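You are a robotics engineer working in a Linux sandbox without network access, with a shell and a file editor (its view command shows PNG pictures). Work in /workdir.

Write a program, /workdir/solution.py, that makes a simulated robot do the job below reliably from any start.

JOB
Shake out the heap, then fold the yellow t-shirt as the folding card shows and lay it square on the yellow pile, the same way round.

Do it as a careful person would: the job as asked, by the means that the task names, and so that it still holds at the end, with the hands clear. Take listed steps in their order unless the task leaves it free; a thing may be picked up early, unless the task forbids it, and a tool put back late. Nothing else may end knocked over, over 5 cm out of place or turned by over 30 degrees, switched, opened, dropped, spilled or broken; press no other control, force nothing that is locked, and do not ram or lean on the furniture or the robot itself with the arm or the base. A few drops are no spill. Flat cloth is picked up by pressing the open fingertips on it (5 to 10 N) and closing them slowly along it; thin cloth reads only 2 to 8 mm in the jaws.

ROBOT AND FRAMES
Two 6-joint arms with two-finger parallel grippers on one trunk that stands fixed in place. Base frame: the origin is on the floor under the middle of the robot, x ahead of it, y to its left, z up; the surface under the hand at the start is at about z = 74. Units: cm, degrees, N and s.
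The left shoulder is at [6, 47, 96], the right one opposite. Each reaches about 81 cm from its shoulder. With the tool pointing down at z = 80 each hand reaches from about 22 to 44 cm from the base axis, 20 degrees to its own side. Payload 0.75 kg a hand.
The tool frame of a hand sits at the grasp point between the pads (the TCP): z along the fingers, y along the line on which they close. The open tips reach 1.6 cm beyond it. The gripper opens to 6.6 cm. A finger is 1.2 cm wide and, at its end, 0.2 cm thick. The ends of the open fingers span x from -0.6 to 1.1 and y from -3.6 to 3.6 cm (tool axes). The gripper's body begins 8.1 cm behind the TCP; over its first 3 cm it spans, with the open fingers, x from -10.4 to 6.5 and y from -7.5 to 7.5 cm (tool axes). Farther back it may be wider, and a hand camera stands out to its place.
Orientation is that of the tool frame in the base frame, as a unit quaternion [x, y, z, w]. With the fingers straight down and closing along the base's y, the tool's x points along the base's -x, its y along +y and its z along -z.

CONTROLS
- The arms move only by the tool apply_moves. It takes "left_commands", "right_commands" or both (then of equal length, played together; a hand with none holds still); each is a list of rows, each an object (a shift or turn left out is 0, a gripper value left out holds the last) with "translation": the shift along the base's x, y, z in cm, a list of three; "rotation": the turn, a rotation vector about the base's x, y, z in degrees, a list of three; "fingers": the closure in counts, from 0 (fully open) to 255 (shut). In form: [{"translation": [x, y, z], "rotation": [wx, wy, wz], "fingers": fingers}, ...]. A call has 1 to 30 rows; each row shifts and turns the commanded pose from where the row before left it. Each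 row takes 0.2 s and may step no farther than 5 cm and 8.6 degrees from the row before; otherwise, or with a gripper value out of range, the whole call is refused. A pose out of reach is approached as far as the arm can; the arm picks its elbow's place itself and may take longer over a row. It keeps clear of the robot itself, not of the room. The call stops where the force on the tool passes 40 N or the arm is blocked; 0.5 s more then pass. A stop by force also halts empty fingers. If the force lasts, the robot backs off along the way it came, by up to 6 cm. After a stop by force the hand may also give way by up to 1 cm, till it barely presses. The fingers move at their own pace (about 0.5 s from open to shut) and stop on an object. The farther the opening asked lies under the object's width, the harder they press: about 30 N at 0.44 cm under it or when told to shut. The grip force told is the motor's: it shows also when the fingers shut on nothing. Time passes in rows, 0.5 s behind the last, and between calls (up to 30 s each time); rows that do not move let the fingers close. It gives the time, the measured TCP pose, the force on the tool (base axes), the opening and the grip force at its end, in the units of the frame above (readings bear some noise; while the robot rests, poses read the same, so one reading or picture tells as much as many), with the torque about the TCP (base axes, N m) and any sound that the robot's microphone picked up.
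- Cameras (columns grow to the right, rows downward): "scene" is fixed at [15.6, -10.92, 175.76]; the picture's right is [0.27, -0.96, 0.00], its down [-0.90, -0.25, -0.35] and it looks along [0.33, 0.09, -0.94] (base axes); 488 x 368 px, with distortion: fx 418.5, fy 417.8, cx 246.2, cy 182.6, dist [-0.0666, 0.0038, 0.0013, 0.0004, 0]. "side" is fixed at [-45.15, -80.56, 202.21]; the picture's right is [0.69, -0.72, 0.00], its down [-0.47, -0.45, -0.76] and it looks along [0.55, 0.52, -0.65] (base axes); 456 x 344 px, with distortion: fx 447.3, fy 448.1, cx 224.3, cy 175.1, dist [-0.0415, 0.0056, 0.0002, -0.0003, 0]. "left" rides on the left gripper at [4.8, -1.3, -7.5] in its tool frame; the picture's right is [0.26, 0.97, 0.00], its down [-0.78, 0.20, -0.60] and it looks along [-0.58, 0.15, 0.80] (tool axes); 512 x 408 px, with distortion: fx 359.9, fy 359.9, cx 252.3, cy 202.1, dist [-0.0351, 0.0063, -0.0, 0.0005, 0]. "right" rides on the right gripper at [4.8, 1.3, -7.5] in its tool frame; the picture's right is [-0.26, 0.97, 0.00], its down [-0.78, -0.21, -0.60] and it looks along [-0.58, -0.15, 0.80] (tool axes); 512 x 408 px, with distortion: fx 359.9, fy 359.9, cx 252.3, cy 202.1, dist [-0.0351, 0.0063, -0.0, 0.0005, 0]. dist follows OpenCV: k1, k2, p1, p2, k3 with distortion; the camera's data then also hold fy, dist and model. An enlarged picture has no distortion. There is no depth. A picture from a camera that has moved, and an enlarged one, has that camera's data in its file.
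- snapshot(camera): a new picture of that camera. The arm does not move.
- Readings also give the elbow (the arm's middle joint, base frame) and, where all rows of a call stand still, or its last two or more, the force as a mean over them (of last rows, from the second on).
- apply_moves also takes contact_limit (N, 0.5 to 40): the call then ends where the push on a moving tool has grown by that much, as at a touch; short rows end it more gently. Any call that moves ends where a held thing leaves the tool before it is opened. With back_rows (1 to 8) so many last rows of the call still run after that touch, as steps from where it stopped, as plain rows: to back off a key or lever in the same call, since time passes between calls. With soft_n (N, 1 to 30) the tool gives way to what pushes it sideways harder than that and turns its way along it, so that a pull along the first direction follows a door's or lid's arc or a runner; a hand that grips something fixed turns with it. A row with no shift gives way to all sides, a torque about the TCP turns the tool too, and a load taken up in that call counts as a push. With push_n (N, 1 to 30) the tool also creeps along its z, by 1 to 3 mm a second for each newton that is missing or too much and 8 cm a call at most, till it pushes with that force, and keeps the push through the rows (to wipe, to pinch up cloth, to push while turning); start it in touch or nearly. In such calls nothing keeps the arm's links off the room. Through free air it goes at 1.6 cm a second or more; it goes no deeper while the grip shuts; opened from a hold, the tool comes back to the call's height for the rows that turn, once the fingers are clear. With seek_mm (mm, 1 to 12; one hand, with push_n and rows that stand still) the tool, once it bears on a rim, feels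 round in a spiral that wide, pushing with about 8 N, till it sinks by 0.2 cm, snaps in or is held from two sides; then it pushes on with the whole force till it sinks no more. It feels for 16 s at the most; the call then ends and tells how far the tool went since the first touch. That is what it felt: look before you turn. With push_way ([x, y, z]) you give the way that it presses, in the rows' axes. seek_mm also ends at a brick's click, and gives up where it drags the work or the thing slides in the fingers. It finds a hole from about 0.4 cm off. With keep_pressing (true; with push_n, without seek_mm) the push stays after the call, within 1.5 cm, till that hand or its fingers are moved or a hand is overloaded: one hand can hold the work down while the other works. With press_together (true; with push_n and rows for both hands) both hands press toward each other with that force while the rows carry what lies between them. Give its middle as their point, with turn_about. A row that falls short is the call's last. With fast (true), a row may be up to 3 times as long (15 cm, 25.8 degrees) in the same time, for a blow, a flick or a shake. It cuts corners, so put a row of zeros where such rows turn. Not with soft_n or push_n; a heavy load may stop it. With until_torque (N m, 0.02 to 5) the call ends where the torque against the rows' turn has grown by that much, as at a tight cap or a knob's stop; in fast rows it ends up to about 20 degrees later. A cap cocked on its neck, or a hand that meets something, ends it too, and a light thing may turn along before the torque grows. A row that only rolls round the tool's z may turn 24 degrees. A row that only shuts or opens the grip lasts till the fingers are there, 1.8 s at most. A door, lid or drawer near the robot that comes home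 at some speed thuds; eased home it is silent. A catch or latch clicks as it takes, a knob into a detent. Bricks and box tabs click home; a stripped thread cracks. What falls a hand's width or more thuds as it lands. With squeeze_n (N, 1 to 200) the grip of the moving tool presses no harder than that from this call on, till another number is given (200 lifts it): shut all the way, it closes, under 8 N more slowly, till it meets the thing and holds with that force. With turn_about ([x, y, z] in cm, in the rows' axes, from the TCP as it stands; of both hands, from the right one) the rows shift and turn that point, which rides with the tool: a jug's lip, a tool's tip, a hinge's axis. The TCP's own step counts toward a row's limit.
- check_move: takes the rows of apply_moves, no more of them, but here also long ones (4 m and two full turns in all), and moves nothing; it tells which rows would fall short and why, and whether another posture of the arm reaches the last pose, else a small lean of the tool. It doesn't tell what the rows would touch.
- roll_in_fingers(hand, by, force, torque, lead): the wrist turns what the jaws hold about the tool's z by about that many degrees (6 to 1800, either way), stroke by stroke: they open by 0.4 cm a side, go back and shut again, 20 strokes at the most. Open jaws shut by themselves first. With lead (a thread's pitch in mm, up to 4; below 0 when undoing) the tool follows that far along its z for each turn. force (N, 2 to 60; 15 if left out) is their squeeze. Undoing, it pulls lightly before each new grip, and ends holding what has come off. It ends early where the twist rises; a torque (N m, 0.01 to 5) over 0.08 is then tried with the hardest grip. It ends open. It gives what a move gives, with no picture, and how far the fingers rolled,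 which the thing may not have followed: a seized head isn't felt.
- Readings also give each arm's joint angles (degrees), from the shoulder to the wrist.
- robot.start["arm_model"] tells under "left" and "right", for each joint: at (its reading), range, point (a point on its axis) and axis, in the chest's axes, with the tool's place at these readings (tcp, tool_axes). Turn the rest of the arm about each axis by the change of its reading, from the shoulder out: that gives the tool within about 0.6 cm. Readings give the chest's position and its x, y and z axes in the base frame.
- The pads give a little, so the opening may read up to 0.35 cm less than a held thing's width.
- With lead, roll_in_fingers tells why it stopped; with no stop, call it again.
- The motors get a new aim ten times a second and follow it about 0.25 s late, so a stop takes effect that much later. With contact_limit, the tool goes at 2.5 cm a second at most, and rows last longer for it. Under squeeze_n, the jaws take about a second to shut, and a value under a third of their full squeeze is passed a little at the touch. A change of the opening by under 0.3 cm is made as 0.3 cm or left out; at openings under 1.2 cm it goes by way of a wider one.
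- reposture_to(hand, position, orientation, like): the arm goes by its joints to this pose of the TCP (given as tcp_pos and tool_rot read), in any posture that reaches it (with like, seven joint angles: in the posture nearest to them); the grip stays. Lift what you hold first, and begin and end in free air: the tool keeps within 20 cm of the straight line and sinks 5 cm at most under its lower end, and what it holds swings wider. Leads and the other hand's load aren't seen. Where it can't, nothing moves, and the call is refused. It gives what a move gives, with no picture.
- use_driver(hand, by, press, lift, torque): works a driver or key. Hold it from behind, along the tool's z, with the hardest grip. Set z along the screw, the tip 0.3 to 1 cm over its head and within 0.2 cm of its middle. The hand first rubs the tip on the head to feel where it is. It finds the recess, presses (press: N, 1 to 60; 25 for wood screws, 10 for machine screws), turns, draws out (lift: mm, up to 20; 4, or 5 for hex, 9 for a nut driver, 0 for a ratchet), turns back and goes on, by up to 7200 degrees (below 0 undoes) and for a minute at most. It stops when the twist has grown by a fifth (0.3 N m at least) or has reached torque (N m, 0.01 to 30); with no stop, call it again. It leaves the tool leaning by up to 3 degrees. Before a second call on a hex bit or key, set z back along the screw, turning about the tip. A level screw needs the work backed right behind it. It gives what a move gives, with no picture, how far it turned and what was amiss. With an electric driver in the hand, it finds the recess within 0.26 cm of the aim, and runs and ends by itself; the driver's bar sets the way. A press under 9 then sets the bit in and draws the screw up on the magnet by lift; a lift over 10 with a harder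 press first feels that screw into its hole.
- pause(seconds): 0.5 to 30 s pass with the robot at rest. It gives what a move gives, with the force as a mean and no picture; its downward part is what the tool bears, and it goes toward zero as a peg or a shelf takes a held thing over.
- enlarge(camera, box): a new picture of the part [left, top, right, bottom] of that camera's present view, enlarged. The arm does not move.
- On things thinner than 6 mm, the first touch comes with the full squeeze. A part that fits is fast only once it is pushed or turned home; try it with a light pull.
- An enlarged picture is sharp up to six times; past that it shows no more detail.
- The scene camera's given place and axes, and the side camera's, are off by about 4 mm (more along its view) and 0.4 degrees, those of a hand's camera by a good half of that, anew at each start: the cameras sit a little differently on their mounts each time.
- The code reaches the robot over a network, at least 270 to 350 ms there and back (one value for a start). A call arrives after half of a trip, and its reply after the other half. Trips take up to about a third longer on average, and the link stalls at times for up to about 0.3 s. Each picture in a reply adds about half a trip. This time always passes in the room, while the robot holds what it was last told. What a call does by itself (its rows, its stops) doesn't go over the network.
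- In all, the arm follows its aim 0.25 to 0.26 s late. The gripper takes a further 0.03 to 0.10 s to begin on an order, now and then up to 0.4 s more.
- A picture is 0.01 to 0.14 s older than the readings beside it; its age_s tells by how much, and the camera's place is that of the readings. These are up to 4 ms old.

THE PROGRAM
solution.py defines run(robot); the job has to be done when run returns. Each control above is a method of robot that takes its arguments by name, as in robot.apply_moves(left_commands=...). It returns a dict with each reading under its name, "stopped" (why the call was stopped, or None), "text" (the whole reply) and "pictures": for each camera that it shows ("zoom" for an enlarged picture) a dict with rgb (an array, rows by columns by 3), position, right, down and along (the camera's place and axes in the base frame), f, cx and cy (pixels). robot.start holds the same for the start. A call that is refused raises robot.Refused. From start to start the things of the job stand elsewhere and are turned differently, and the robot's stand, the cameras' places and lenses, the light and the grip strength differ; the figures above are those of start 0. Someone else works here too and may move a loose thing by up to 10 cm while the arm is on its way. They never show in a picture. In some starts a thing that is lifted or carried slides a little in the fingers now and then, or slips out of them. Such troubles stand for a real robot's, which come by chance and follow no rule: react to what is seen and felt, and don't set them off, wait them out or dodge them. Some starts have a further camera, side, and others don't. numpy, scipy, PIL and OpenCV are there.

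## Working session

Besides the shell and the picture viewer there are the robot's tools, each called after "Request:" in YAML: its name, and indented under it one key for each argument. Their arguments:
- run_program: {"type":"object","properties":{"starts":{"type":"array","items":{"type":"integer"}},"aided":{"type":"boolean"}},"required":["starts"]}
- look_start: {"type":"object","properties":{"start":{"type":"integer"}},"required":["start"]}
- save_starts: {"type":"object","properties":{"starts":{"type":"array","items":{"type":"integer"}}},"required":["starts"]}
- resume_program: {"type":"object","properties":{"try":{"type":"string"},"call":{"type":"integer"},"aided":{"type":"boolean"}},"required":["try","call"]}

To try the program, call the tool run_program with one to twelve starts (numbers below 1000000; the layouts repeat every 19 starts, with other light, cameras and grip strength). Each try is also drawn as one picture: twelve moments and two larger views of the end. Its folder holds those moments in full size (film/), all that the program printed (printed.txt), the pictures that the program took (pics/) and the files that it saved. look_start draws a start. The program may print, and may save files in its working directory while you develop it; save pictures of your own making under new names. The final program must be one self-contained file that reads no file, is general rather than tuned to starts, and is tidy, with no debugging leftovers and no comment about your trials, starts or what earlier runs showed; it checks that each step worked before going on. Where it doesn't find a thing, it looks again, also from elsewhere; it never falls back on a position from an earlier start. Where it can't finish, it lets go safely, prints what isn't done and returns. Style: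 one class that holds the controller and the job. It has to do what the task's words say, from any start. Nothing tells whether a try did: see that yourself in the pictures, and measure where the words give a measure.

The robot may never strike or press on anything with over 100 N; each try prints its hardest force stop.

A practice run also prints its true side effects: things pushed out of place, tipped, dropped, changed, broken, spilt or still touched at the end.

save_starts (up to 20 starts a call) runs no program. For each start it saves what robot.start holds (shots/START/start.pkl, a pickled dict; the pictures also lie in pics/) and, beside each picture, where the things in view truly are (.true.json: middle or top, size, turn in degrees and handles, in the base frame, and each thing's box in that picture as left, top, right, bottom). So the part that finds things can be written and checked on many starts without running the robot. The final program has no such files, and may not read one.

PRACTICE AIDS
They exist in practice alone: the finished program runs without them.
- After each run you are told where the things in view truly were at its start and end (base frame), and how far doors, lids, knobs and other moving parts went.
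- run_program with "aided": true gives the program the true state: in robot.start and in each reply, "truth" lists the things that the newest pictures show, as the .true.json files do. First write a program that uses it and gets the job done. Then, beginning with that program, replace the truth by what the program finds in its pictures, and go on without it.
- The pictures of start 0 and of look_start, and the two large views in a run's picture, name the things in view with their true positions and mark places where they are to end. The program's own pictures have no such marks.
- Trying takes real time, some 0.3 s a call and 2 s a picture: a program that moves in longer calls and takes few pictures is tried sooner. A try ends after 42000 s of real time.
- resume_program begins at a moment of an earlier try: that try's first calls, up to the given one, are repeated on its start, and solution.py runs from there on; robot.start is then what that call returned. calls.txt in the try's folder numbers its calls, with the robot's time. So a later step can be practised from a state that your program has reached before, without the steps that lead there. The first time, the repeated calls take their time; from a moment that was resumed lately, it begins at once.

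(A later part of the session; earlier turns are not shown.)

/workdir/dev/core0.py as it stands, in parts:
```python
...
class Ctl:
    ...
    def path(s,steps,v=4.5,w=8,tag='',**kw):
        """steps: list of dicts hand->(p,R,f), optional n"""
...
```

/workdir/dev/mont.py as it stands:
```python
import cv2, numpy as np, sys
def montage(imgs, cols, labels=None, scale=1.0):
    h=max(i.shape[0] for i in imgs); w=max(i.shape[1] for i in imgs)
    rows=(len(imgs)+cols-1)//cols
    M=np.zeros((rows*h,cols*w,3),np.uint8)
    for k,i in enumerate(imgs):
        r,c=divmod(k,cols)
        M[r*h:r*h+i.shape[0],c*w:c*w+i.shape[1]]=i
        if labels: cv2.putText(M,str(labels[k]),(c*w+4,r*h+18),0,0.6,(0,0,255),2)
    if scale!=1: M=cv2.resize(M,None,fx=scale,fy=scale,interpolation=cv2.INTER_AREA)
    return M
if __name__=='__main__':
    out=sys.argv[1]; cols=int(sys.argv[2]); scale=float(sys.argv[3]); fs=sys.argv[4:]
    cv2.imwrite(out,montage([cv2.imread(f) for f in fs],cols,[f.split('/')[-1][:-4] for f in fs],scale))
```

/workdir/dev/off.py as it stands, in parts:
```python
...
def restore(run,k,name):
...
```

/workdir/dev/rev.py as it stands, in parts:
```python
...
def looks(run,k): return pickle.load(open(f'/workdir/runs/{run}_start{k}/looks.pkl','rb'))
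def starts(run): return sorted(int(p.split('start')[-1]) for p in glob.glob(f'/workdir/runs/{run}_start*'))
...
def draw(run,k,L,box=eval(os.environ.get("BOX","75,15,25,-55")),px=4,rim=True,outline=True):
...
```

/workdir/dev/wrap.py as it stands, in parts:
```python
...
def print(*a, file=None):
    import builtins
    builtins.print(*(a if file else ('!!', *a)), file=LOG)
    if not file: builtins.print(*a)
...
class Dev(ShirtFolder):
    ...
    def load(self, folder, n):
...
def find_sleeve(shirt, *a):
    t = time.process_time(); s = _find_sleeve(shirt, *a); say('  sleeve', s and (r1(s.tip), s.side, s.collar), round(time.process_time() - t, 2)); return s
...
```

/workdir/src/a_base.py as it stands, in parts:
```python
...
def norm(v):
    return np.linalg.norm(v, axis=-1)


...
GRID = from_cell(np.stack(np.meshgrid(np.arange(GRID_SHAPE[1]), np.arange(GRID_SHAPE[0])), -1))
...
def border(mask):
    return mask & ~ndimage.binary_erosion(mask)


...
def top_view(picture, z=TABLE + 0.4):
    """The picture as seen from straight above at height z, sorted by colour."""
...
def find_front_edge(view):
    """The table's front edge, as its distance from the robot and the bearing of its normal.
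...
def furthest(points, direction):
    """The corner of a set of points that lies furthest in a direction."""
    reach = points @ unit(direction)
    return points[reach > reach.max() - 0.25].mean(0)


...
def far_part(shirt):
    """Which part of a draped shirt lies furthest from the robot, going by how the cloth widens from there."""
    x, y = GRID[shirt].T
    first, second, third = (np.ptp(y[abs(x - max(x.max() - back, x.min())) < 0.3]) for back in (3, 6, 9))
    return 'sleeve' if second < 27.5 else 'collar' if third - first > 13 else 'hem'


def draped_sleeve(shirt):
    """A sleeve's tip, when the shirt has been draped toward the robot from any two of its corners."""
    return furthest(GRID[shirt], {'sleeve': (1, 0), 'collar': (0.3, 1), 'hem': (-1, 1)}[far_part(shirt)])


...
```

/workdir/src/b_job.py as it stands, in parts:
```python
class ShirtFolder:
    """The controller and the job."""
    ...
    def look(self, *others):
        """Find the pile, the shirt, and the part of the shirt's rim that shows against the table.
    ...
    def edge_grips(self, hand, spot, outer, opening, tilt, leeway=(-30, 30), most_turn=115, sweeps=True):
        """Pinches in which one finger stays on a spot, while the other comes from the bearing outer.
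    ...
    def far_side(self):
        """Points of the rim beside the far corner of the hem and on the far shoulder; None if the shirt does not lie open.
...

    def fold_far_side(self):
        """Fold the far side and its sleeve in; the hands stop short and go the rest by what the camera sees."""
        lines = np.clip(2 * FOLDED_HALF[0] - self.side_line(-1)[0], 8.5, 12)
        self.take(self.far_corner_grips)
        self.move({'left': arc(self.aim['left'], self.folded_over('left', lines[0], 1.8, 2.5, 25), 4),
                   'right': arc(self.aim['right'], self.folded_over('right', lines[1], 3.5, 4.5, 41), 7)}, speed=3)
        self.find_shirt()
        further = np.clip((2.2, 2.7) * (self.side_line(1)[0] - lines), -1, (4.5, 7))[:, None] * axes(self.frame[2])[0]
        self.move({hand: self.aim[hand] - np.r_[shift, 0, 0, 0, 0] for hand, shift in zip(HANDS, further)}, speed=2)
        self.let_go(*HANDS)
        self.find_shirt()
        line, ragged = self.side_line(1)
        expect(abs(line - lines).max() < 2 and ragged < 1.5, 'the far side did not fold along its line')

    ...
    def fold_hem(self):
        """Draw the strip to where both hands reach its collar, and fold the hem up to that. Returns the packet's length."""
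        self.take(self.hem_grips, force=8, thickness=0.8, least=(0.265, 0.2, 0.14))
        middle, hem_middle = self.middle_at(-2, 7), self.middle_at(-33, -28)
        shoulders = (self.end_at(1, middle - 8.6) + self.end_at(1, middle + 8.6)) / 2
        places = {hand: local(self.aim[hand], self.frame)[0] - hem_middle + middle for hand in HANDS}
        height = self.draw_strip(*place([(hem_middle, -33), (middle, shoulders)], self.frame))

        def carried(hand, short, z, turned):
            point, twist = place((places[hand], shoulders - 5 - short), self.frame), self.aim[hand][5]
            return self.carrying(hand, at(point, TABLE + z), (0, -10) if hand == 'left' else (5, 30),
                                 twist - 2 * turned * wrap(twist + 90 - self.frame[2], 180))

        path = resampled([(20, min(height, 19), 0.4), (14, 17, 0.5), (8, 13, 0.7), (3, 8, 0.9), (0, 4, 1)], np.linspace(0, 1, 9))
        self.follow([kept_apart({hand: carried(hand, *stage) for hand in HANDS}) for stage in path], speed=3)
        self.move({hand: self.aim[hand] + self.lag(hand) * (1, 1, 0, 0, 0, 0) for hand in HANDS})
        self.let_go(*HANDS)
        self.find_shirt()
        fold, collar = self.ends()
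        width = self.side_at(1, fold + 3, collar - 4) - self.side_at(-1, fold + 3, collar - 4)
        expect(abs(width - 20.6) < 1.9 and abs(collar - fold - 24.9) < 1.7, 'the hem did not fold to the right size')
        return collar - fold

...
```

View /workdir/tmp/a.png

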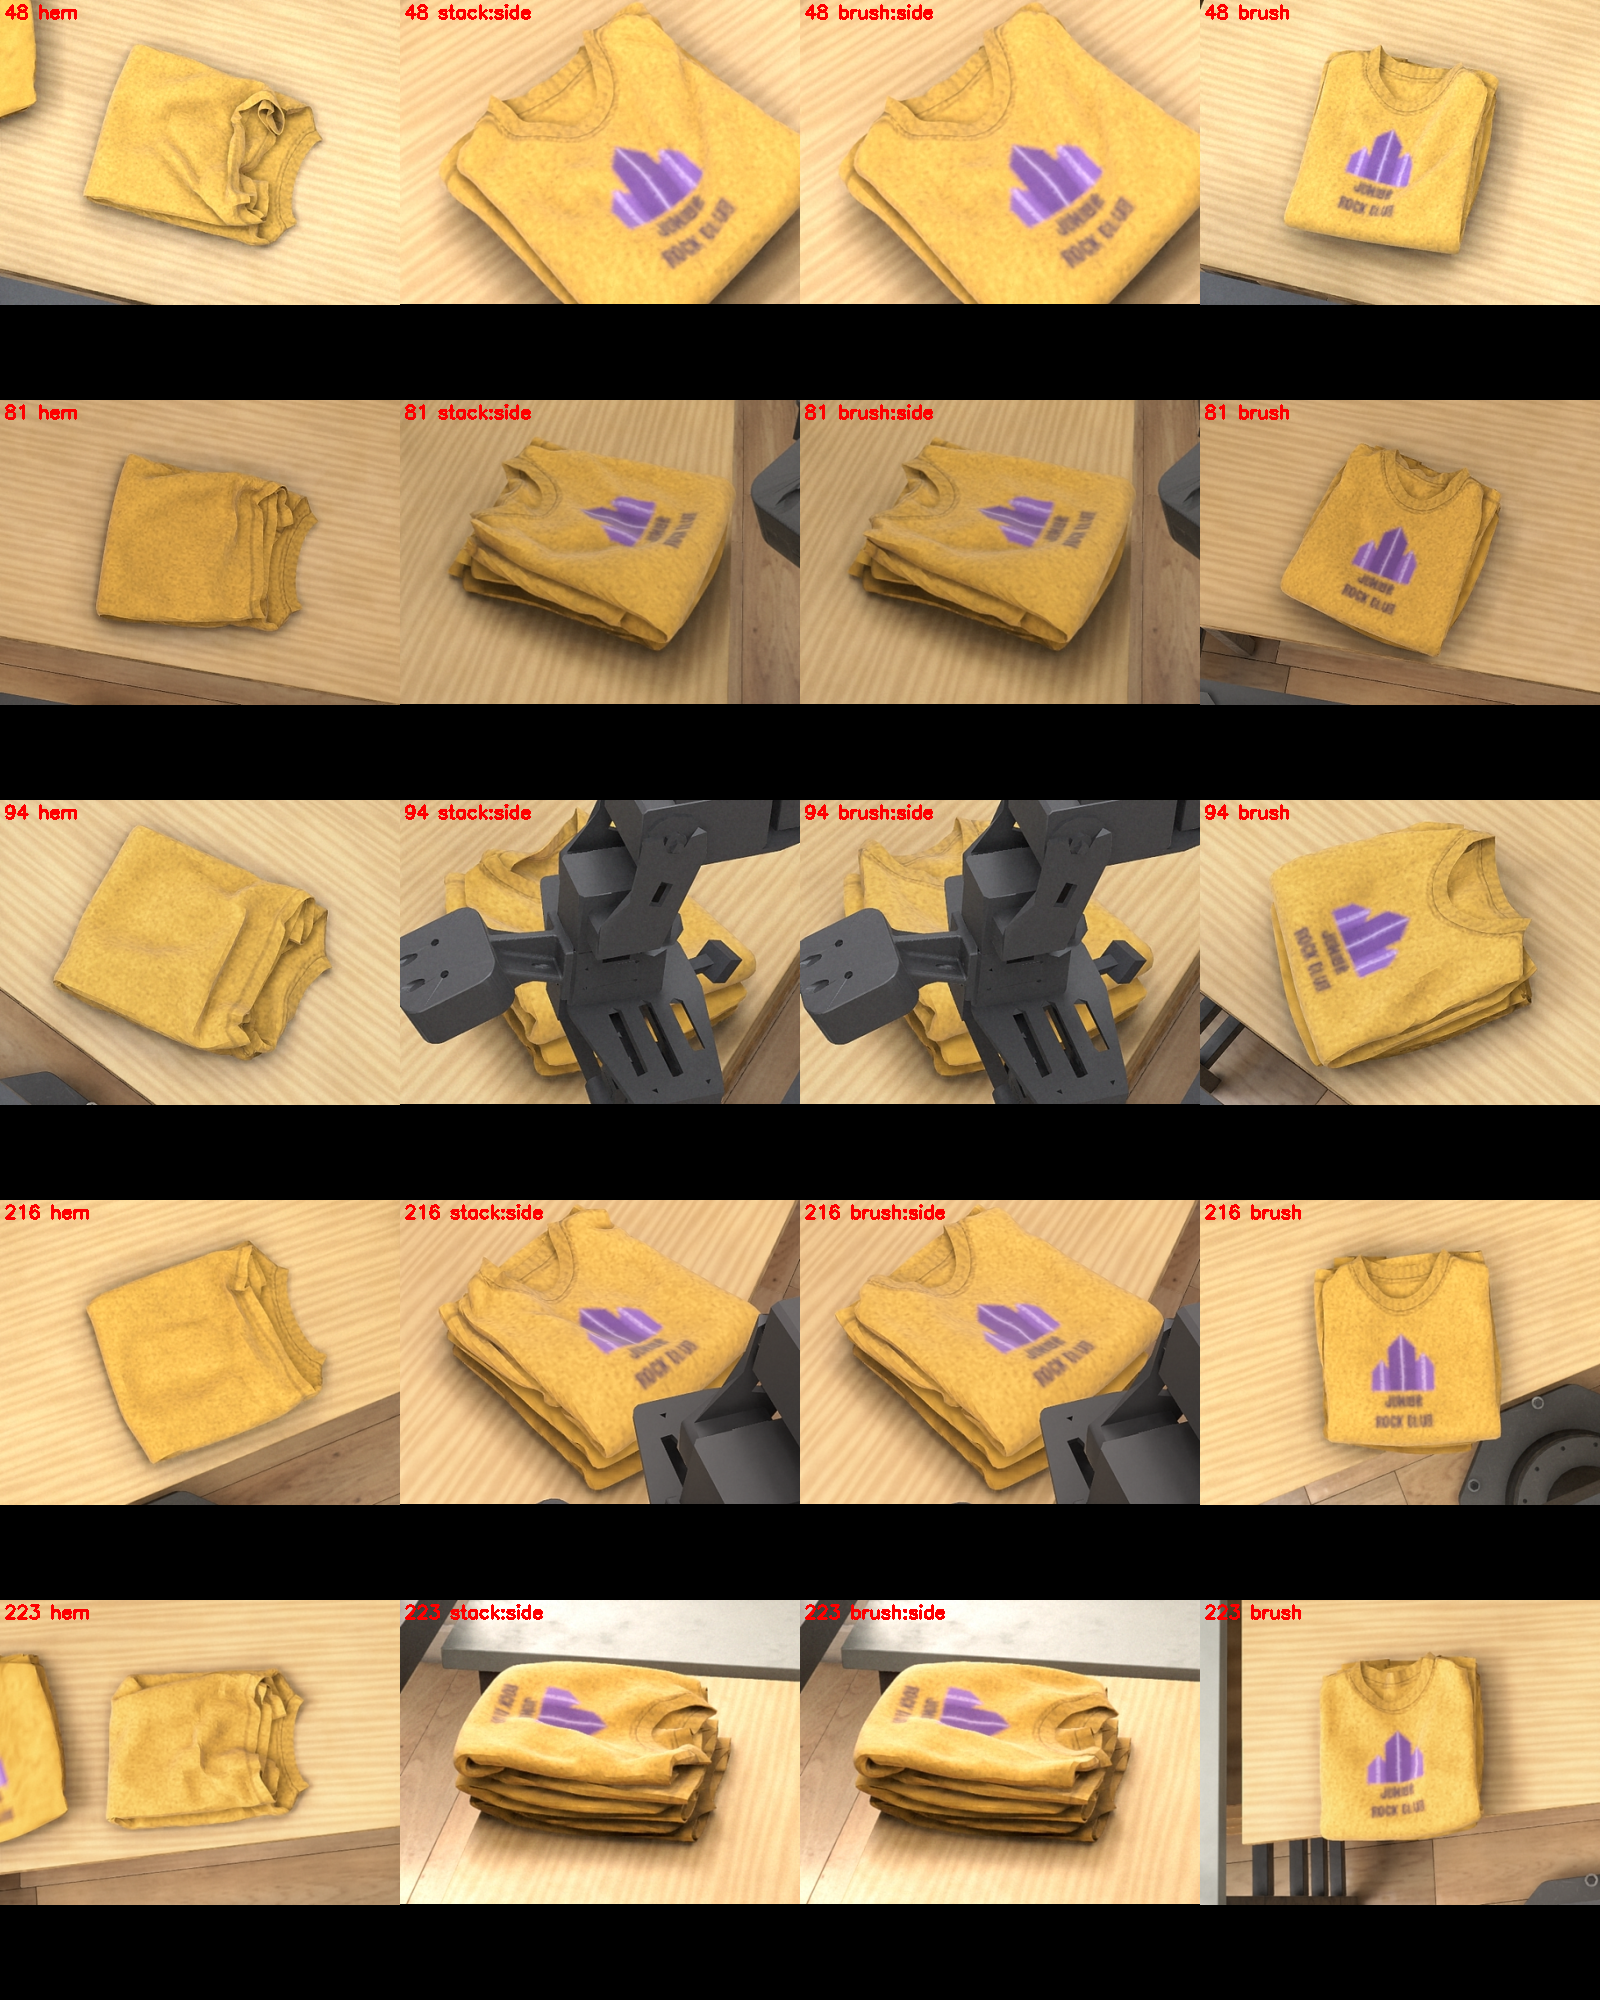

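```bash
cd /workdir; cat tmp/cov2.py; cat dev/off.py; grep -a -E 'plan|ready|== fold_hem|EXPECT' runs/052_start202/log.txt | head -12 | cut -c1-220
```

```text
exec(open('/workdir/tmp/cov.py').read().split('ims={')[0])
G=GRID[::2,::2]
for d in sorted(glob.glob('shots/*'),key=lambda d:int(d.split('/')[1])):
    k=int(d.split('/')[1]); st=pickle.load(open(d+'/start.pkl','rb')); l=k%19; e,b=lay[l]
    if l==13: continue
    P=st['pictures']; a=seen(P['scene']); s=seen(P['side']); out=[]
    for m in (a,a|s):
        r=max(G[~m&(G[...,0]>e+4)&(G[...,0]<54)&(G[...,1]<-10)][:,1].max(initial=-65),b+3.9); out.append(round(max(min(r+53,12),r+49.5,6),1))
    zone=(abs(G-(36,22))<(5,6)).all(-1); pv=[round(seen(P[c],80.6)[zone].mean(),2) for c in('scene','side')]
    zone=(abs(G-(e+6,10))<(4,6)).all(-1); hv=[round(m[zone].mean(),2) for m in(a,a|s)]
    if out[0]>17 or pv[0]<1 or hv[0]<1: print(k,l,'hem',out,'print',pv,'near hem',hv)
"""Offline: rebuild the controller's state at a saved look. f=restore(run,k,name)"""
import sys; sys.path.insert(0,'/workdir/dev')
from rev import *
exec(open('/workdir/src/b_job.py').read())
def restore(run,k,name):
    L=[L for L in looks(run,k) if re.search(name,L['name'])][0] if isinstance(name,str) else name
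    st=pickle.load(open(f'/workdir/shots/{k if k<38 else k%19}/start.pkl','rb'))
    class R:
        start=st
        def check_move(**k): return {'text':'every row is in reach'}
    f=ShirtFolder(R); all_=pickle.load(open(f'/workdir/runs/{run}_start{k}/states.pkl','rb'))
    f.__dict__.update(all_[L['call']]); f.free=np.unpackbits(all_['free']).reshape(GRID_SHAPE)>0
    if f.edge: f.obstacles=GRID[grow(shrink(~f.free,1.0),1.0)&(GRID[...,0]>f.edge+4)]
    sc=pic(run,k,L); sp=f"/workdir/runs/{run}_start{k}/s{L['name']}.png"; P={'scene':sc}
    if f.side_shift is None: f.side_shift=np.zeros(3)
    if os.path.exists(sp): P['side']=dict(f.cams['side'],rgb=cv2.imread(sp)[:,:,::-1].copy())
    else: st['pictures'].pop('side',None)
    f.snapshot=lambda c: P[c]
    f.look(); f.L=L; f.all=all_
    return f
  plan [39.0, -13.0, -90.0] [20.0, 61.0]
  plan [39.0, -13.0, -90.0] [20.0, 61.0]
  ready True flip 1 area 1300 purple 0.0 misfit [0.3, 0.6, 1.0, 1.6, -0.2, -0.4] [35.9, -14.1, -91.9] truth [[17.4, -35.6], [-1.2, -34.3], [5.7, -0.3], [25.4, 2.9]]
  plan [39.0, -13.0, -90.0] [20.0, 61.0]
  ready True flip 2 area 1286 purple 0.0 misfit [0.3, 0.5, 0.7, 1.1, -0.6, 0.2] [36.8, -13.8, -88.7] truth [[-0.9, -34.4], [16.0, -35.8], [25.7, 0.8], [3.8, 1.2]]
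== fold_hem call 133 wall 2415 t 259.0
!! EXPECT a part of the shirt is out of reach
  plan [39.0, -13.0, -90.0] [20.0, 61.0]
  plan [39.0, -13.0, -90.0] [20.0, 61.0]
  ready True flip 1 area 1321 purple 0.0 misfit [0.2, 0.5, 0.9, 2.3, -0.6, -0.2] [37.5, -13.8, -89.9] truth [[-1.5, -33.9], [16.8, -34.3], [25.8, 2.6], [2.8, 0.3]]
== fold_hem call 202 wall 3858 t 417.1
!! EXPECT a part of the shirt is out of reach
```

```bash
cd /workdir; cat > tmp/rl.py <<'E'
import sys; sys.path.insert(0,'/workdir/dev')
from off import *
res=[]
for d in sorted(glob.glob('shots/*'),key=lambda d:int(d.split('/')[1])):
    k=int(d.split('/')[1])
    if k%19 not in (5,7,12,16,18): continue
    st=pickle.load(open(d+'/start.pkl','rb'))
    class R: start=st
    f=ShirtFolder(R); f.snapshot=lambda c: st['pictures'][c]
    f.look(); f.edge,turn=find_front_edge(top_view(f.scene))
    T=__import__('json').load(open(glob.glob(d+'/pics/*scene.true.json')[0])); T=T if isinstance(T,list) else T.get('things',T)
    print(k,k%19,'edge',f.edge,turn,[(t['name'][:10],t.get('centre') or t.get('top') or t.get('middle')) for t in T if 'box' in t['name']][:3])
E
timeout 500 python tmp/rl.py | cut -c1-200 | head -40
cat > tmp/f202.py <<'E'
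import sys; sys.path.insert(0,'/workdir/dev')
from off import *
ims=[]
for run,k in (('052',202),('052',216),('052',94),('052',81)):
    f=restore(run,k,'v02'); o=f.view.rgb[:,:,::-1].copy(); o[border(f.free)]=(255,0,0); ims.append(o); print(k,f.all[max(i for i in f.all if i!='free')]['right_limit'])
cv2.imwrite('tmp/a.png',montage(ims,2,['202','216','94','81'],1))
E
python tmp/f202.py
```

```text
5 5 edge 25.0 0.0 [('malachite ', [33.5, -42.6, 75.7]), ('azurite bo', [42.7, -42.6, 75.7])]
7 7 edge 30.0 0.0 [('malachite ', [38.5, -37.6, 75.7])]
12 12 edge 19.75 0.0 [('azurite bo', [37.7, -37.6, 75.7]), ('malachite ', [28.5, -37.6, 75.7])]
16 16 edge 25.75 0.0 [('malachite ', [33.5, -42.6, 75.7]), ('azurite bo', [42.7, -42.6, 75.7])]
18 18 edge 25.75 0.0 []
24 5 edge 24.75 1.0 [('malachite ', [33.5, -42.6, 75.7]), ('azurite bo', [42.7, -42.6, 75.7])]
26 7 edge 29.75 0.0 [('malachite ', [38.5, -37.6, 75.7]), ('azurite bo', [47.7, -37.6, 75.7])]
31 12 edge 19.5 -2.0 [('malachite ', [28.5, -37.6, 75.7]), ('azurite bo', [37.7, -37.6, 75.7])]
35 16 edge 25.0 0.0 [('malachite ', [33.5, -42.6, 75.7]), ('azurite bo', [42.7, -42.6, 75.7])]
37 18 edge 25.25 0.0 [('malachite ', [33.5, -42.6, 75.7]), ('azurite bo', [42.7, -42.6, 75.7])]
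45 7 edge 26.25 5.0 [('malachite ', [38.5, -37.6, 75.7]), ('azurite bo', [47.7, -37.6, 75.7])]
202 12 edge 19.5 0.0 [('malachite ', [28.5, -37.6, 75.7])]
206 16 edge 19.75 0.0 [('malachite ', [33.5, -42.6, 75.7]), ('azurite bo', [42.7, -42.6, 75.7])]
208 18 edge 25.25 0.0 [('malachite ', [33.5, -42.6, 75.7]), ('azurite bo', [42.7, -42.6, 75.7])]
214 5 edge 25.25 0.0 []
216 7 edge 30.0 0.0 [('malachite ', [38.5, -37.6, 75.7])]
221 12 edge 19.75 0.0 [('azurite bo', [37.7, -37.6, 75.7]), ('malachite ', [28.5, -37.6, 75.7])]
225 16 edge 25.5 0.0 []
227 18 edge 25.0 0.0 [('malachite ', [33.5, -42.6, 75.7]), ('azurite bo', [42.7, -42.6, 75.7])]
233 5 edge 24.75 0.0 [('malachite ', [33.5, -42.6, 75.7]), ('azurite bo', [42.7, -42.6, 75.7])]
235 7 edge 30.5 0.0 [('malachite ', [38.5, -37.6, 75.7]), ('azurite bo', [47.7, -37.6, 75.7])]
240 12 edge 19.5 0.0 [('malachite ', [28.5, -37.6, 75.7]), ('azurite bo', [37.7, -37.6, 75.7])]
244 16 edge 24.75 0.0 [('malachite ', [33.5, -42.6, 75.7]), ('azurite bo', [42.7, -42.6, 75.7])]
246 18 edge 24.75 0.0 [('malachite ', [33.5, -42.6, 75.7]), ('azurite bo', [42.7, -42.6, 75.7])]
252 5 edge 19.75 0.0 [('malachite ', [33.5, -42.6, 75.7]), ('azurite bo', [42.7, -42.6, 75.7])]
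254 7 edge 30.0 0.0 [('malachite ', [38.5, -37.6, 75.7]), ('azurite bo', [47.7, -37.6, 75.7])]
259 12 edge 19.4 0 [('azurite bo', [37.7, -37.6, 75.7]), ('malachite ', [28.5, -37.6, 75.7])]
263 16 edge 25.25 2.0 [('malachite ', [33.5, -42.6, 75.7]), ('azurite bo', [42.7, -42.6, 75.7])]
265 18 edge 24.0 0.0 [('malachite ', [33.5, -42.6, 75.7]), ('azurite bo', [42.7, -42.6, 75.7])]
271 5 edge 34.25 18.0 [('malachite ', [33.5, -42.6, 75.7])]
273 7 edge 29.25 0.0 [('malachite ', [38.5, -37.6, 75.7]), ('azurite bo', [47.7, -37.6, 75.7])]
278 12 edge 19.4 0 [('azurite bo', [37.7, -37.6, 75.7]), ('malachite ', [28.5, -37.6, 75.7])]
202 -21.400000000000006
216 -33.8
94 -27.400000000000006
81 -39.0
```

View /workdir/tmp/a.png

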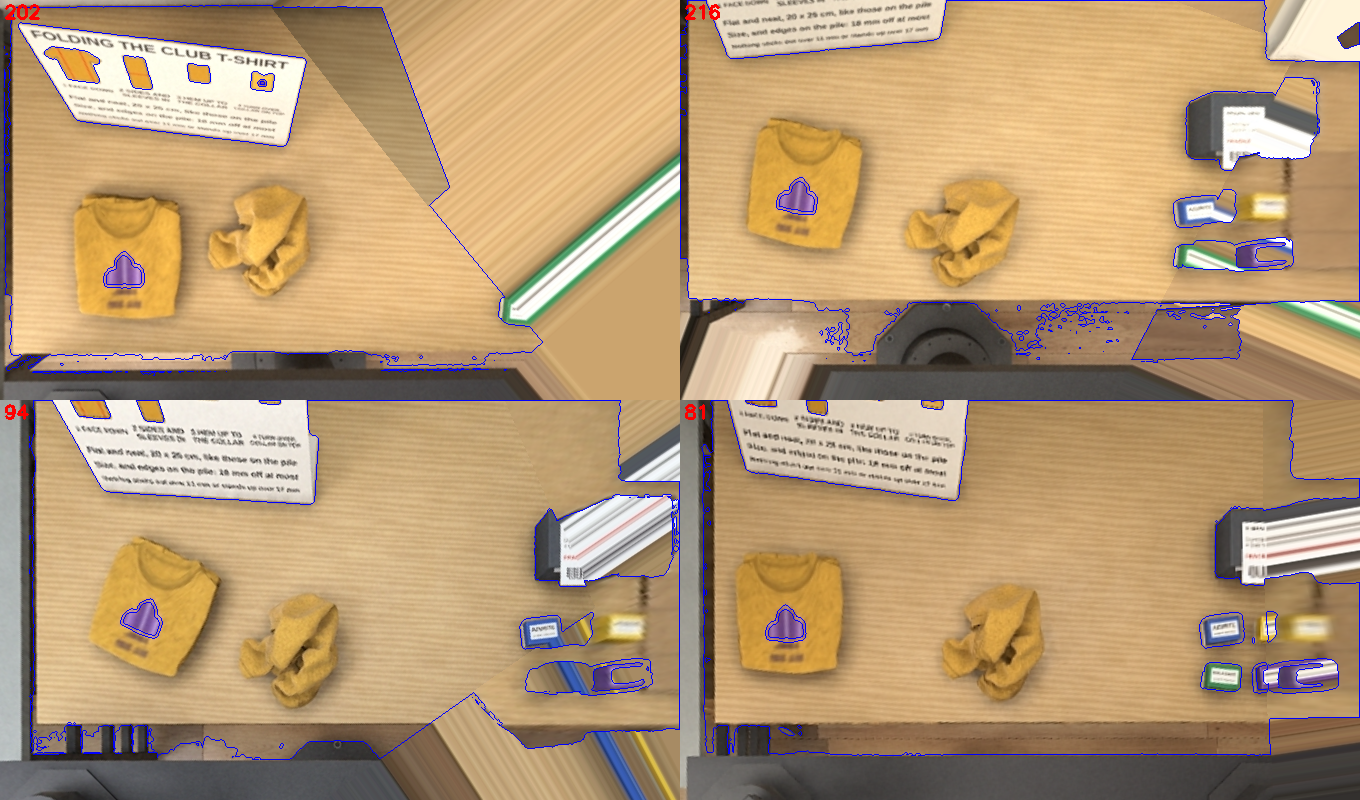

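```bash
cd /workdir; cat > tmp/hr.py <<'E'
import sys; sys.path.insert(0,'/workdir/dev')
from off import *
for run,k in (('052',202),('052',94),('052',216),('052',48),('047',202)):
    f=restore(run,k,[L for L in looks(run,k) if 'fold_far' in L['name']][1])
    print(run,k,np.round(f.frame,1),'edge',f.edge)
    for fx in (35,37,39,42.3,44):
        best=None
        for hem in np.arange(10,24,0.5):
            ok=any(list(f.edge_grips('right',np.array([fx-10.1+inset,hem-3.1-d]),90,5+d,7,(-20,60))) for inset in (2.1,3.2) for d in (0.4,))
            if ok: best=hem
        print('   frame x',fx,'hem up to',best)
E
python tmp/hr.py; grep -a -E '  plan' runs/052_start{94,216,81}/log.txt runs/047_start{69,202}/log.txt runs/046_start88/log.txt | awk -F: '!s[$1]++'
```

```text
052 202 [ 36.8 -13.8 -88.7] edge 19.4
   frame x 35 hem up to None
   frame x 37 hem up to 11.5
   frame x 39 hem up to 16.0
   frame x 42.3 hem up to 22.0
   frame x 44 hem up to 21.0
052 94 [ 44.6 -14.3 -87. ] edge 25.75
   frame x 35 hem up to None
   frame x 37 hem up to 12.5
   frame x 39 hem up to 17.0
   frame x 42.3 hem up to 23.0
   frame x 44 hem up to 22.0
052 216 [ 42.6 -19.5 -86.8] edge 30.25
   frame x 35 hem up to None
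   frame x 37 hem up to 12.5
   frame x 39 hem up to 17.0
   frame x 42.3 hem up to 23.0
   frame x 44 hem up to 22.0
052 48 [ 36.9 -25.6 -88.4] edge 19.5
   frame x 35 hem up to None
   frame x 37 hem up to 12.5
   frame x 39 hem up to 17.5
   frame x 42.3 hem up to 23.0
   frame x 44 hem up to 22.5
047 202 [ 38.1  -7.4 -91.1] edge 19.4
   frame x 35 hem up to None
   frame x 37 hem up to 11.5
   frame x 39 hem up to 16.0
   frame x 42.3 hem up to 22.0
   frame x 44 hem up to 21.0
runs/052_start94/log.txt:  plan [45.2, -13.0, -90.0] [20.0, 69.6]
runs/052_start216/log.txt:  plan [42.6, -19.3, -90.0] [13.7, 81.8]
runs/052_start81/log.txt:  plan [39.2, -23.0, -90.0] [10.0, 70.2]
runs/047_start69/log.txt:  plan [39.2, -19.1, -90.0] [13.9, 61.2]
runs/047_start202/log.txt:  plan [39.4, -6.9, -90.0] [26.1, 61.4]
runs/046_start88/log.txt:  plan [38.6, -20.7, -90.0] [12.3, 60.6]
```

```bash
cd /workdir; cat > tmp/fc.py <<'E'
import sys; sys.path.insert(0,'/workdir/dev')
from rev import *
def kind(L):
    if not L['grips'] or not L['T']: return '?'
    g=L['grips'][0][0][:2]; d=norm(np.array(L['T']['own_corners'])[:,:2]-g); i=d.argmin()
    return ('h0','h1','s2','s3')[i] if d[i]<6.5 else 'n' if norm(np.array(L['T']['neck'])[:2]-g)<8 else '-'
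ims=[];lab=[]
for run in sys.argv[1].split(','):
  for k in starts(run):
    try: LL=looks(run,k)
    except Exception: continue
    s='';n=0
    for i,L in enumerate(LL):
        nm=L['name'][4:]
        if 'first_corner' in nm and L['grips']:
            s+=f"\n      {L['name'][:3]} open {L['T']['lies_open']} 1:{kind(L)}"; n+=1
            if L['call']>100: ims.append(draw(run,k,L,(72,17,22,-42),3)); lab.append(f"{run}/{k} {L['name'][:3]} {kind(L)}")
        elif L['grips'] and nm in('hang_and_trail','make_room') and len(L['held'])==1: s+=' T:'+kind(L)
        elif L['grips'] and nm in('take_side',): s+=' D:'+kind(L)
        elif L['grips'] and nm=='spread_out': s+=' again:'+kind(L)
        elif len(L['grips'])>=2 and nm in('shake_out','make_room'): s+=' OPEN'
        elif nm=='fold_far_side' and not L['held']: s+=' FAR'
    print(run,k,s)
cv2.imwrite('/workdir/tmp/a.png',montage(ims,9,lab,1)); print(len(ims))
E
python tmp/fc.py 046,047,052 | grep -v 'v0[34] open 0.17'
```

```text
046 59  T:h0 D:s3 OPEN T:h0 D:s3 OPEN FAR
046 66  T:h0 D:s3 OPEN FAR
046 73  T:h0 D:s3 OPEN T:h0 D:s3 OPEN FAR
046 74  T:h0 D:s3 OPEN FAR
046 75  T:h0 D:s3 OPEN FAR
046 79  T:h0 D:s3 OPEN T:s2 D:s3 T:h1 D:s2 OPEN FAR
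046 80  T:h0 D:s3 OPEN T:h0 D:h1 T:s2 D:h1 again:n
046 84  T:h0 D:s3 OPEN FAR T:s2 D:s3
046 86  T:h0 D:s3 OPEN FAR
046 87  T:h0 D:s3 OPEN T:h0 D:s3 OPEN
046 88  T:h0 D:h1 again:n T:s3 D:s3 again:h1 T:s2 D:n T:-
046 90  T:h0 D:s3 OPEN FAR T:h1 D:h0
047 48 
      v02 open 0.17 1:s2 T:h0 D:s3 OPEN FAR
047 52 
      v02 open 0.17 1:s2 T:h0 D:s3 OPEN FAR
      v15 open 0.19 1:- T:h1 D:s2 OPEN FAR
047 61 
      v02 open 0.17 1:s2 T:h0
      v04 open 0.23 1:s2 T:h0 D:s3 OPEN FAR
047 65 
      v02 open 0.17 1:s2 T:h0 D:s3 OPEN FAR
047 69 
      v02 open 0.17 1:s2
      v03 open 0.24 1:s2 T:h0 D:h0 D:s3 OPEN
      v13 open 0.18 1:- T:s2 D:s3 D:s3
      v21 open 0.67 1:h1 T:- D:s2 again:-
      v28 open 0.57 1:s2 T:s3 D:h0 D:s3 OPEN FAR
047 81 
      v02 open 0.17 1:s2 T:h0 D:s3 OPEN FAR
047 85 
      v02 open 0.17 1:s2 T:h0 D:s3 OPEN FAR
      v25 open 0.23 1:n T:h0 D:h1 again:s3 OPEN FAR
      v47 open 0.21 1:h1 T:s3 D:h0
047 87 
      v02 open 0.17 1:s2 T:h0 D:s3 OPEN FAR
047 93 
      v02 open 0.17 1:s2 T:h0 D:s3 OPEN FAR
047 94 
      v02 open 0.17 1:s2 T:h0 D:s3 OPEN FAR
      v24 open 0.22 1:s2 T:h0 D:s3
      v30 open 0.73 1:s2 T:h0 D:s3 OPEN
      v36 open 0.33 1:s3 T:s2 D:h1 D:s2
047 99 
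      v02 open 0.17 1:s2 T:h0 D:s3 OPEN FAR
047 202 
      v04 open 0.23 1:s2 T:h0 D:h1
      v10 open 0.53 1:s2 T:h0 D:s3 OPEN FAR
      v22 open 0.52 1:n T:h0 D:-
      v26 open 0.22 1:h0 T:s2 D:s3 T:s2 D:h1 D:s2 OPEN
      v42 open 0.68 1:s3 T:h1 D:s2
052 48 
052 81 
052 85 
052 94 
052 97 
      v20 open 0.24 1:s3 T:s2 D:h1 D:s2 OPEN
      v36 open 0.7 1:s3 T:h1 D:s2 OPEN FAR
052 202 
      v04 open 0.22 1:s2 T:h0 D:s3 OPEN FAR
      v16 open 0.49 1:n T:h1 D:s2 OPEN FAR
      v26 open 0.5 1:n T:h0 D:-
      v32 open 0.53 1:s3 T:h1 D:s2 OPEN
      v42 open 0.67 1:s3 T:h1 D:s2 OPEN
      v52 open 0.63 1:s3 T:h1 D:s2 OPEN
052 212 
052 213 
052 216 
      v04 open 0.26 1:s2 T:h0 D:s3 OPEN FAR
052 217 
      v09 open 0.76 1:s2 T:h0 D:s3 OPEN
      v17 open 0.25 1:s2 T:h0 D:s3 OPEN FAR
      v43 open 0.21 1:h0 T:n D:s2
      v49 open 0.72 1:h0 T:s2 D:h1
      v55 open 0.6 1:n T:h0
052 223 
052 263 
23
```

View /workdir/tmp/a.png

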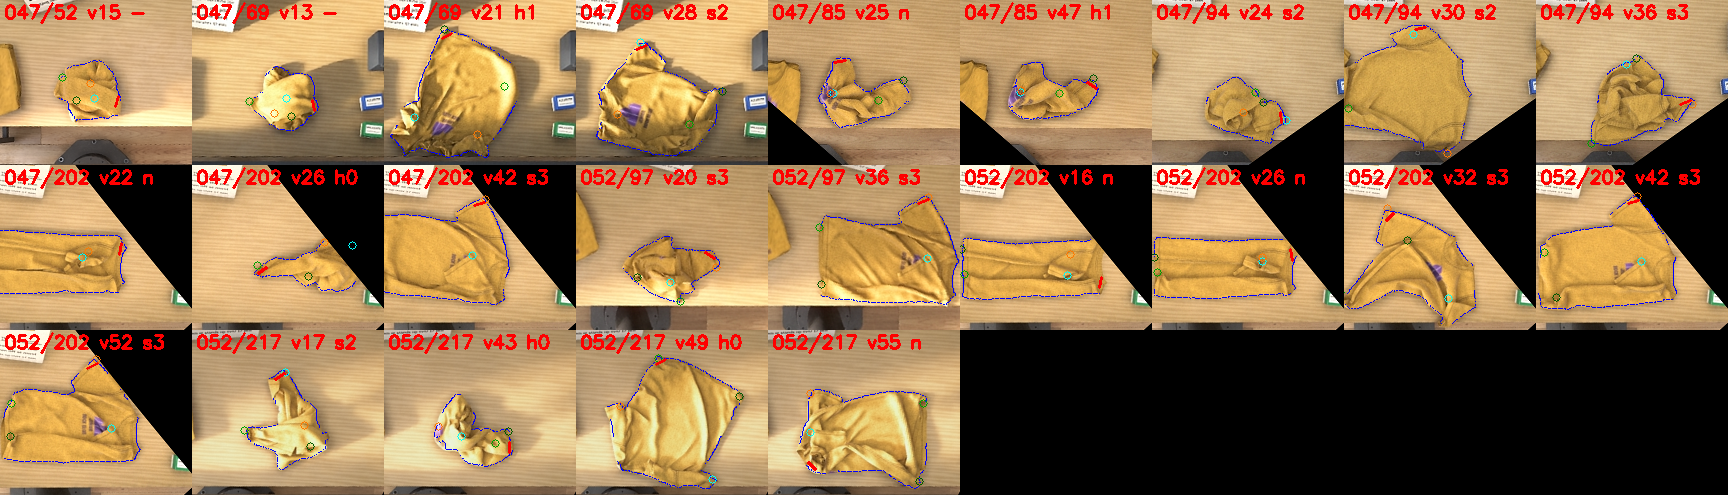

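```bash
cd /workdir; cat > tmp/ds.py <<'E'
import sys; sys.path.insert(0,'/workdir/dev')
from off import *
def kind(L,g):
    d=norm(np.array(L['T']['own_corners'])[:,:2]-g); i=d.argmin()
    return ('h0','h1','s2','s3')[i] if d[i]<6.5 else 'n' if norm(np.array(L['T']['neck'])[:2]-g)<10 else '-'
def new(shirt):
    sleeve = find_sleeve(shirt)
    return sleeve.tip if sleeve else furthest(GRID[shirt], (0.3,1) if far_part(shirt)=='collar' else (-1,1))
ims=[];lab=[]
for run in sys.argv[1].split(','):
  for k in starts(run):
    try: LL=looks(run,k)
    except Exception: continue
    for i,L in enumerate(LL):
        if 'spread_out' in L['name']:
            M=LL[i+1] if i+1<len(LL) and 'shake_out' in LL[i+1]['name'] else L
            try: f=restore(run,k,L)
            except Exception as e: print(run,k,'x',e); continue
            if f.far_side(): continue
            f=restore(run,k,M)
            a,b=draped_sleeve(f.shirt),new(f.shirt)
            o=draw(run,k,M,(72,15,25,-42),3.5)
            for p,col in((a,(0,0,255)),(b,(255,0,255))): cv2.drawMarker(o,tuple(np.round((np.array([25,72])-p[::-1])*3.5).astype(int).tolist()),col,cv2.MARKER_TILTED_CROSS if col[0] else cv2.MARKER_SQUARE,12,2)
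            ims.append(o); lab.append(f"{run}/{k} {M['name'][:3]} {kind(M,a)} {kind(M,b)} {far_part(f.shirt)[0]}{'F' if find_sleeve(f.shirt) else ''}"); print(lab[-1])
cv2.imwrite('/workdir/tmp/a.png',montage(ims,7,lab,1)); print(len(ims))
E
timeout 570 python tmp/ds.py 043,046,047,052 | tail -40
```

```text
043/62 v29 h0 - s
043/66 v07 - - h
043/66 v08 s2 s2 sF
043/66 v10 s3 s3 h
043/66 v15 s2 s2 sF
043/66 v16 s3 s3 h
043/66 v18 s2 s2 sF
043/83 v07 s2 s2 h
043/83 v08 s3 s2 s
043/83 v10 s2 h0 hF
043/83 v19 h0 h1 sF
046/80 v17 s3 s3 c
046/80 v21 s3 s3 sF
046/80 v23 s2 s2 h
046/84 v30 n n h
046/88 v07 s2 s3 s
046/88 v12 s2 s2 sF
046/88 v14 n h0 s
046/90 v24 s2 s2 c
047/69 v20 h1 n s
047/69 v25 - - c
047/69 v27 s2 s2 sF
047/85 v29 s3 s3 cF
047/94 v29 s2 h0 s
047/202 v09 s2 s2 sF
052/202 v31 s3 s3 sF
052/217 v08 s2 s2 sF
052/217 v48 h0 n s
052/217 v54 n n h
29
```

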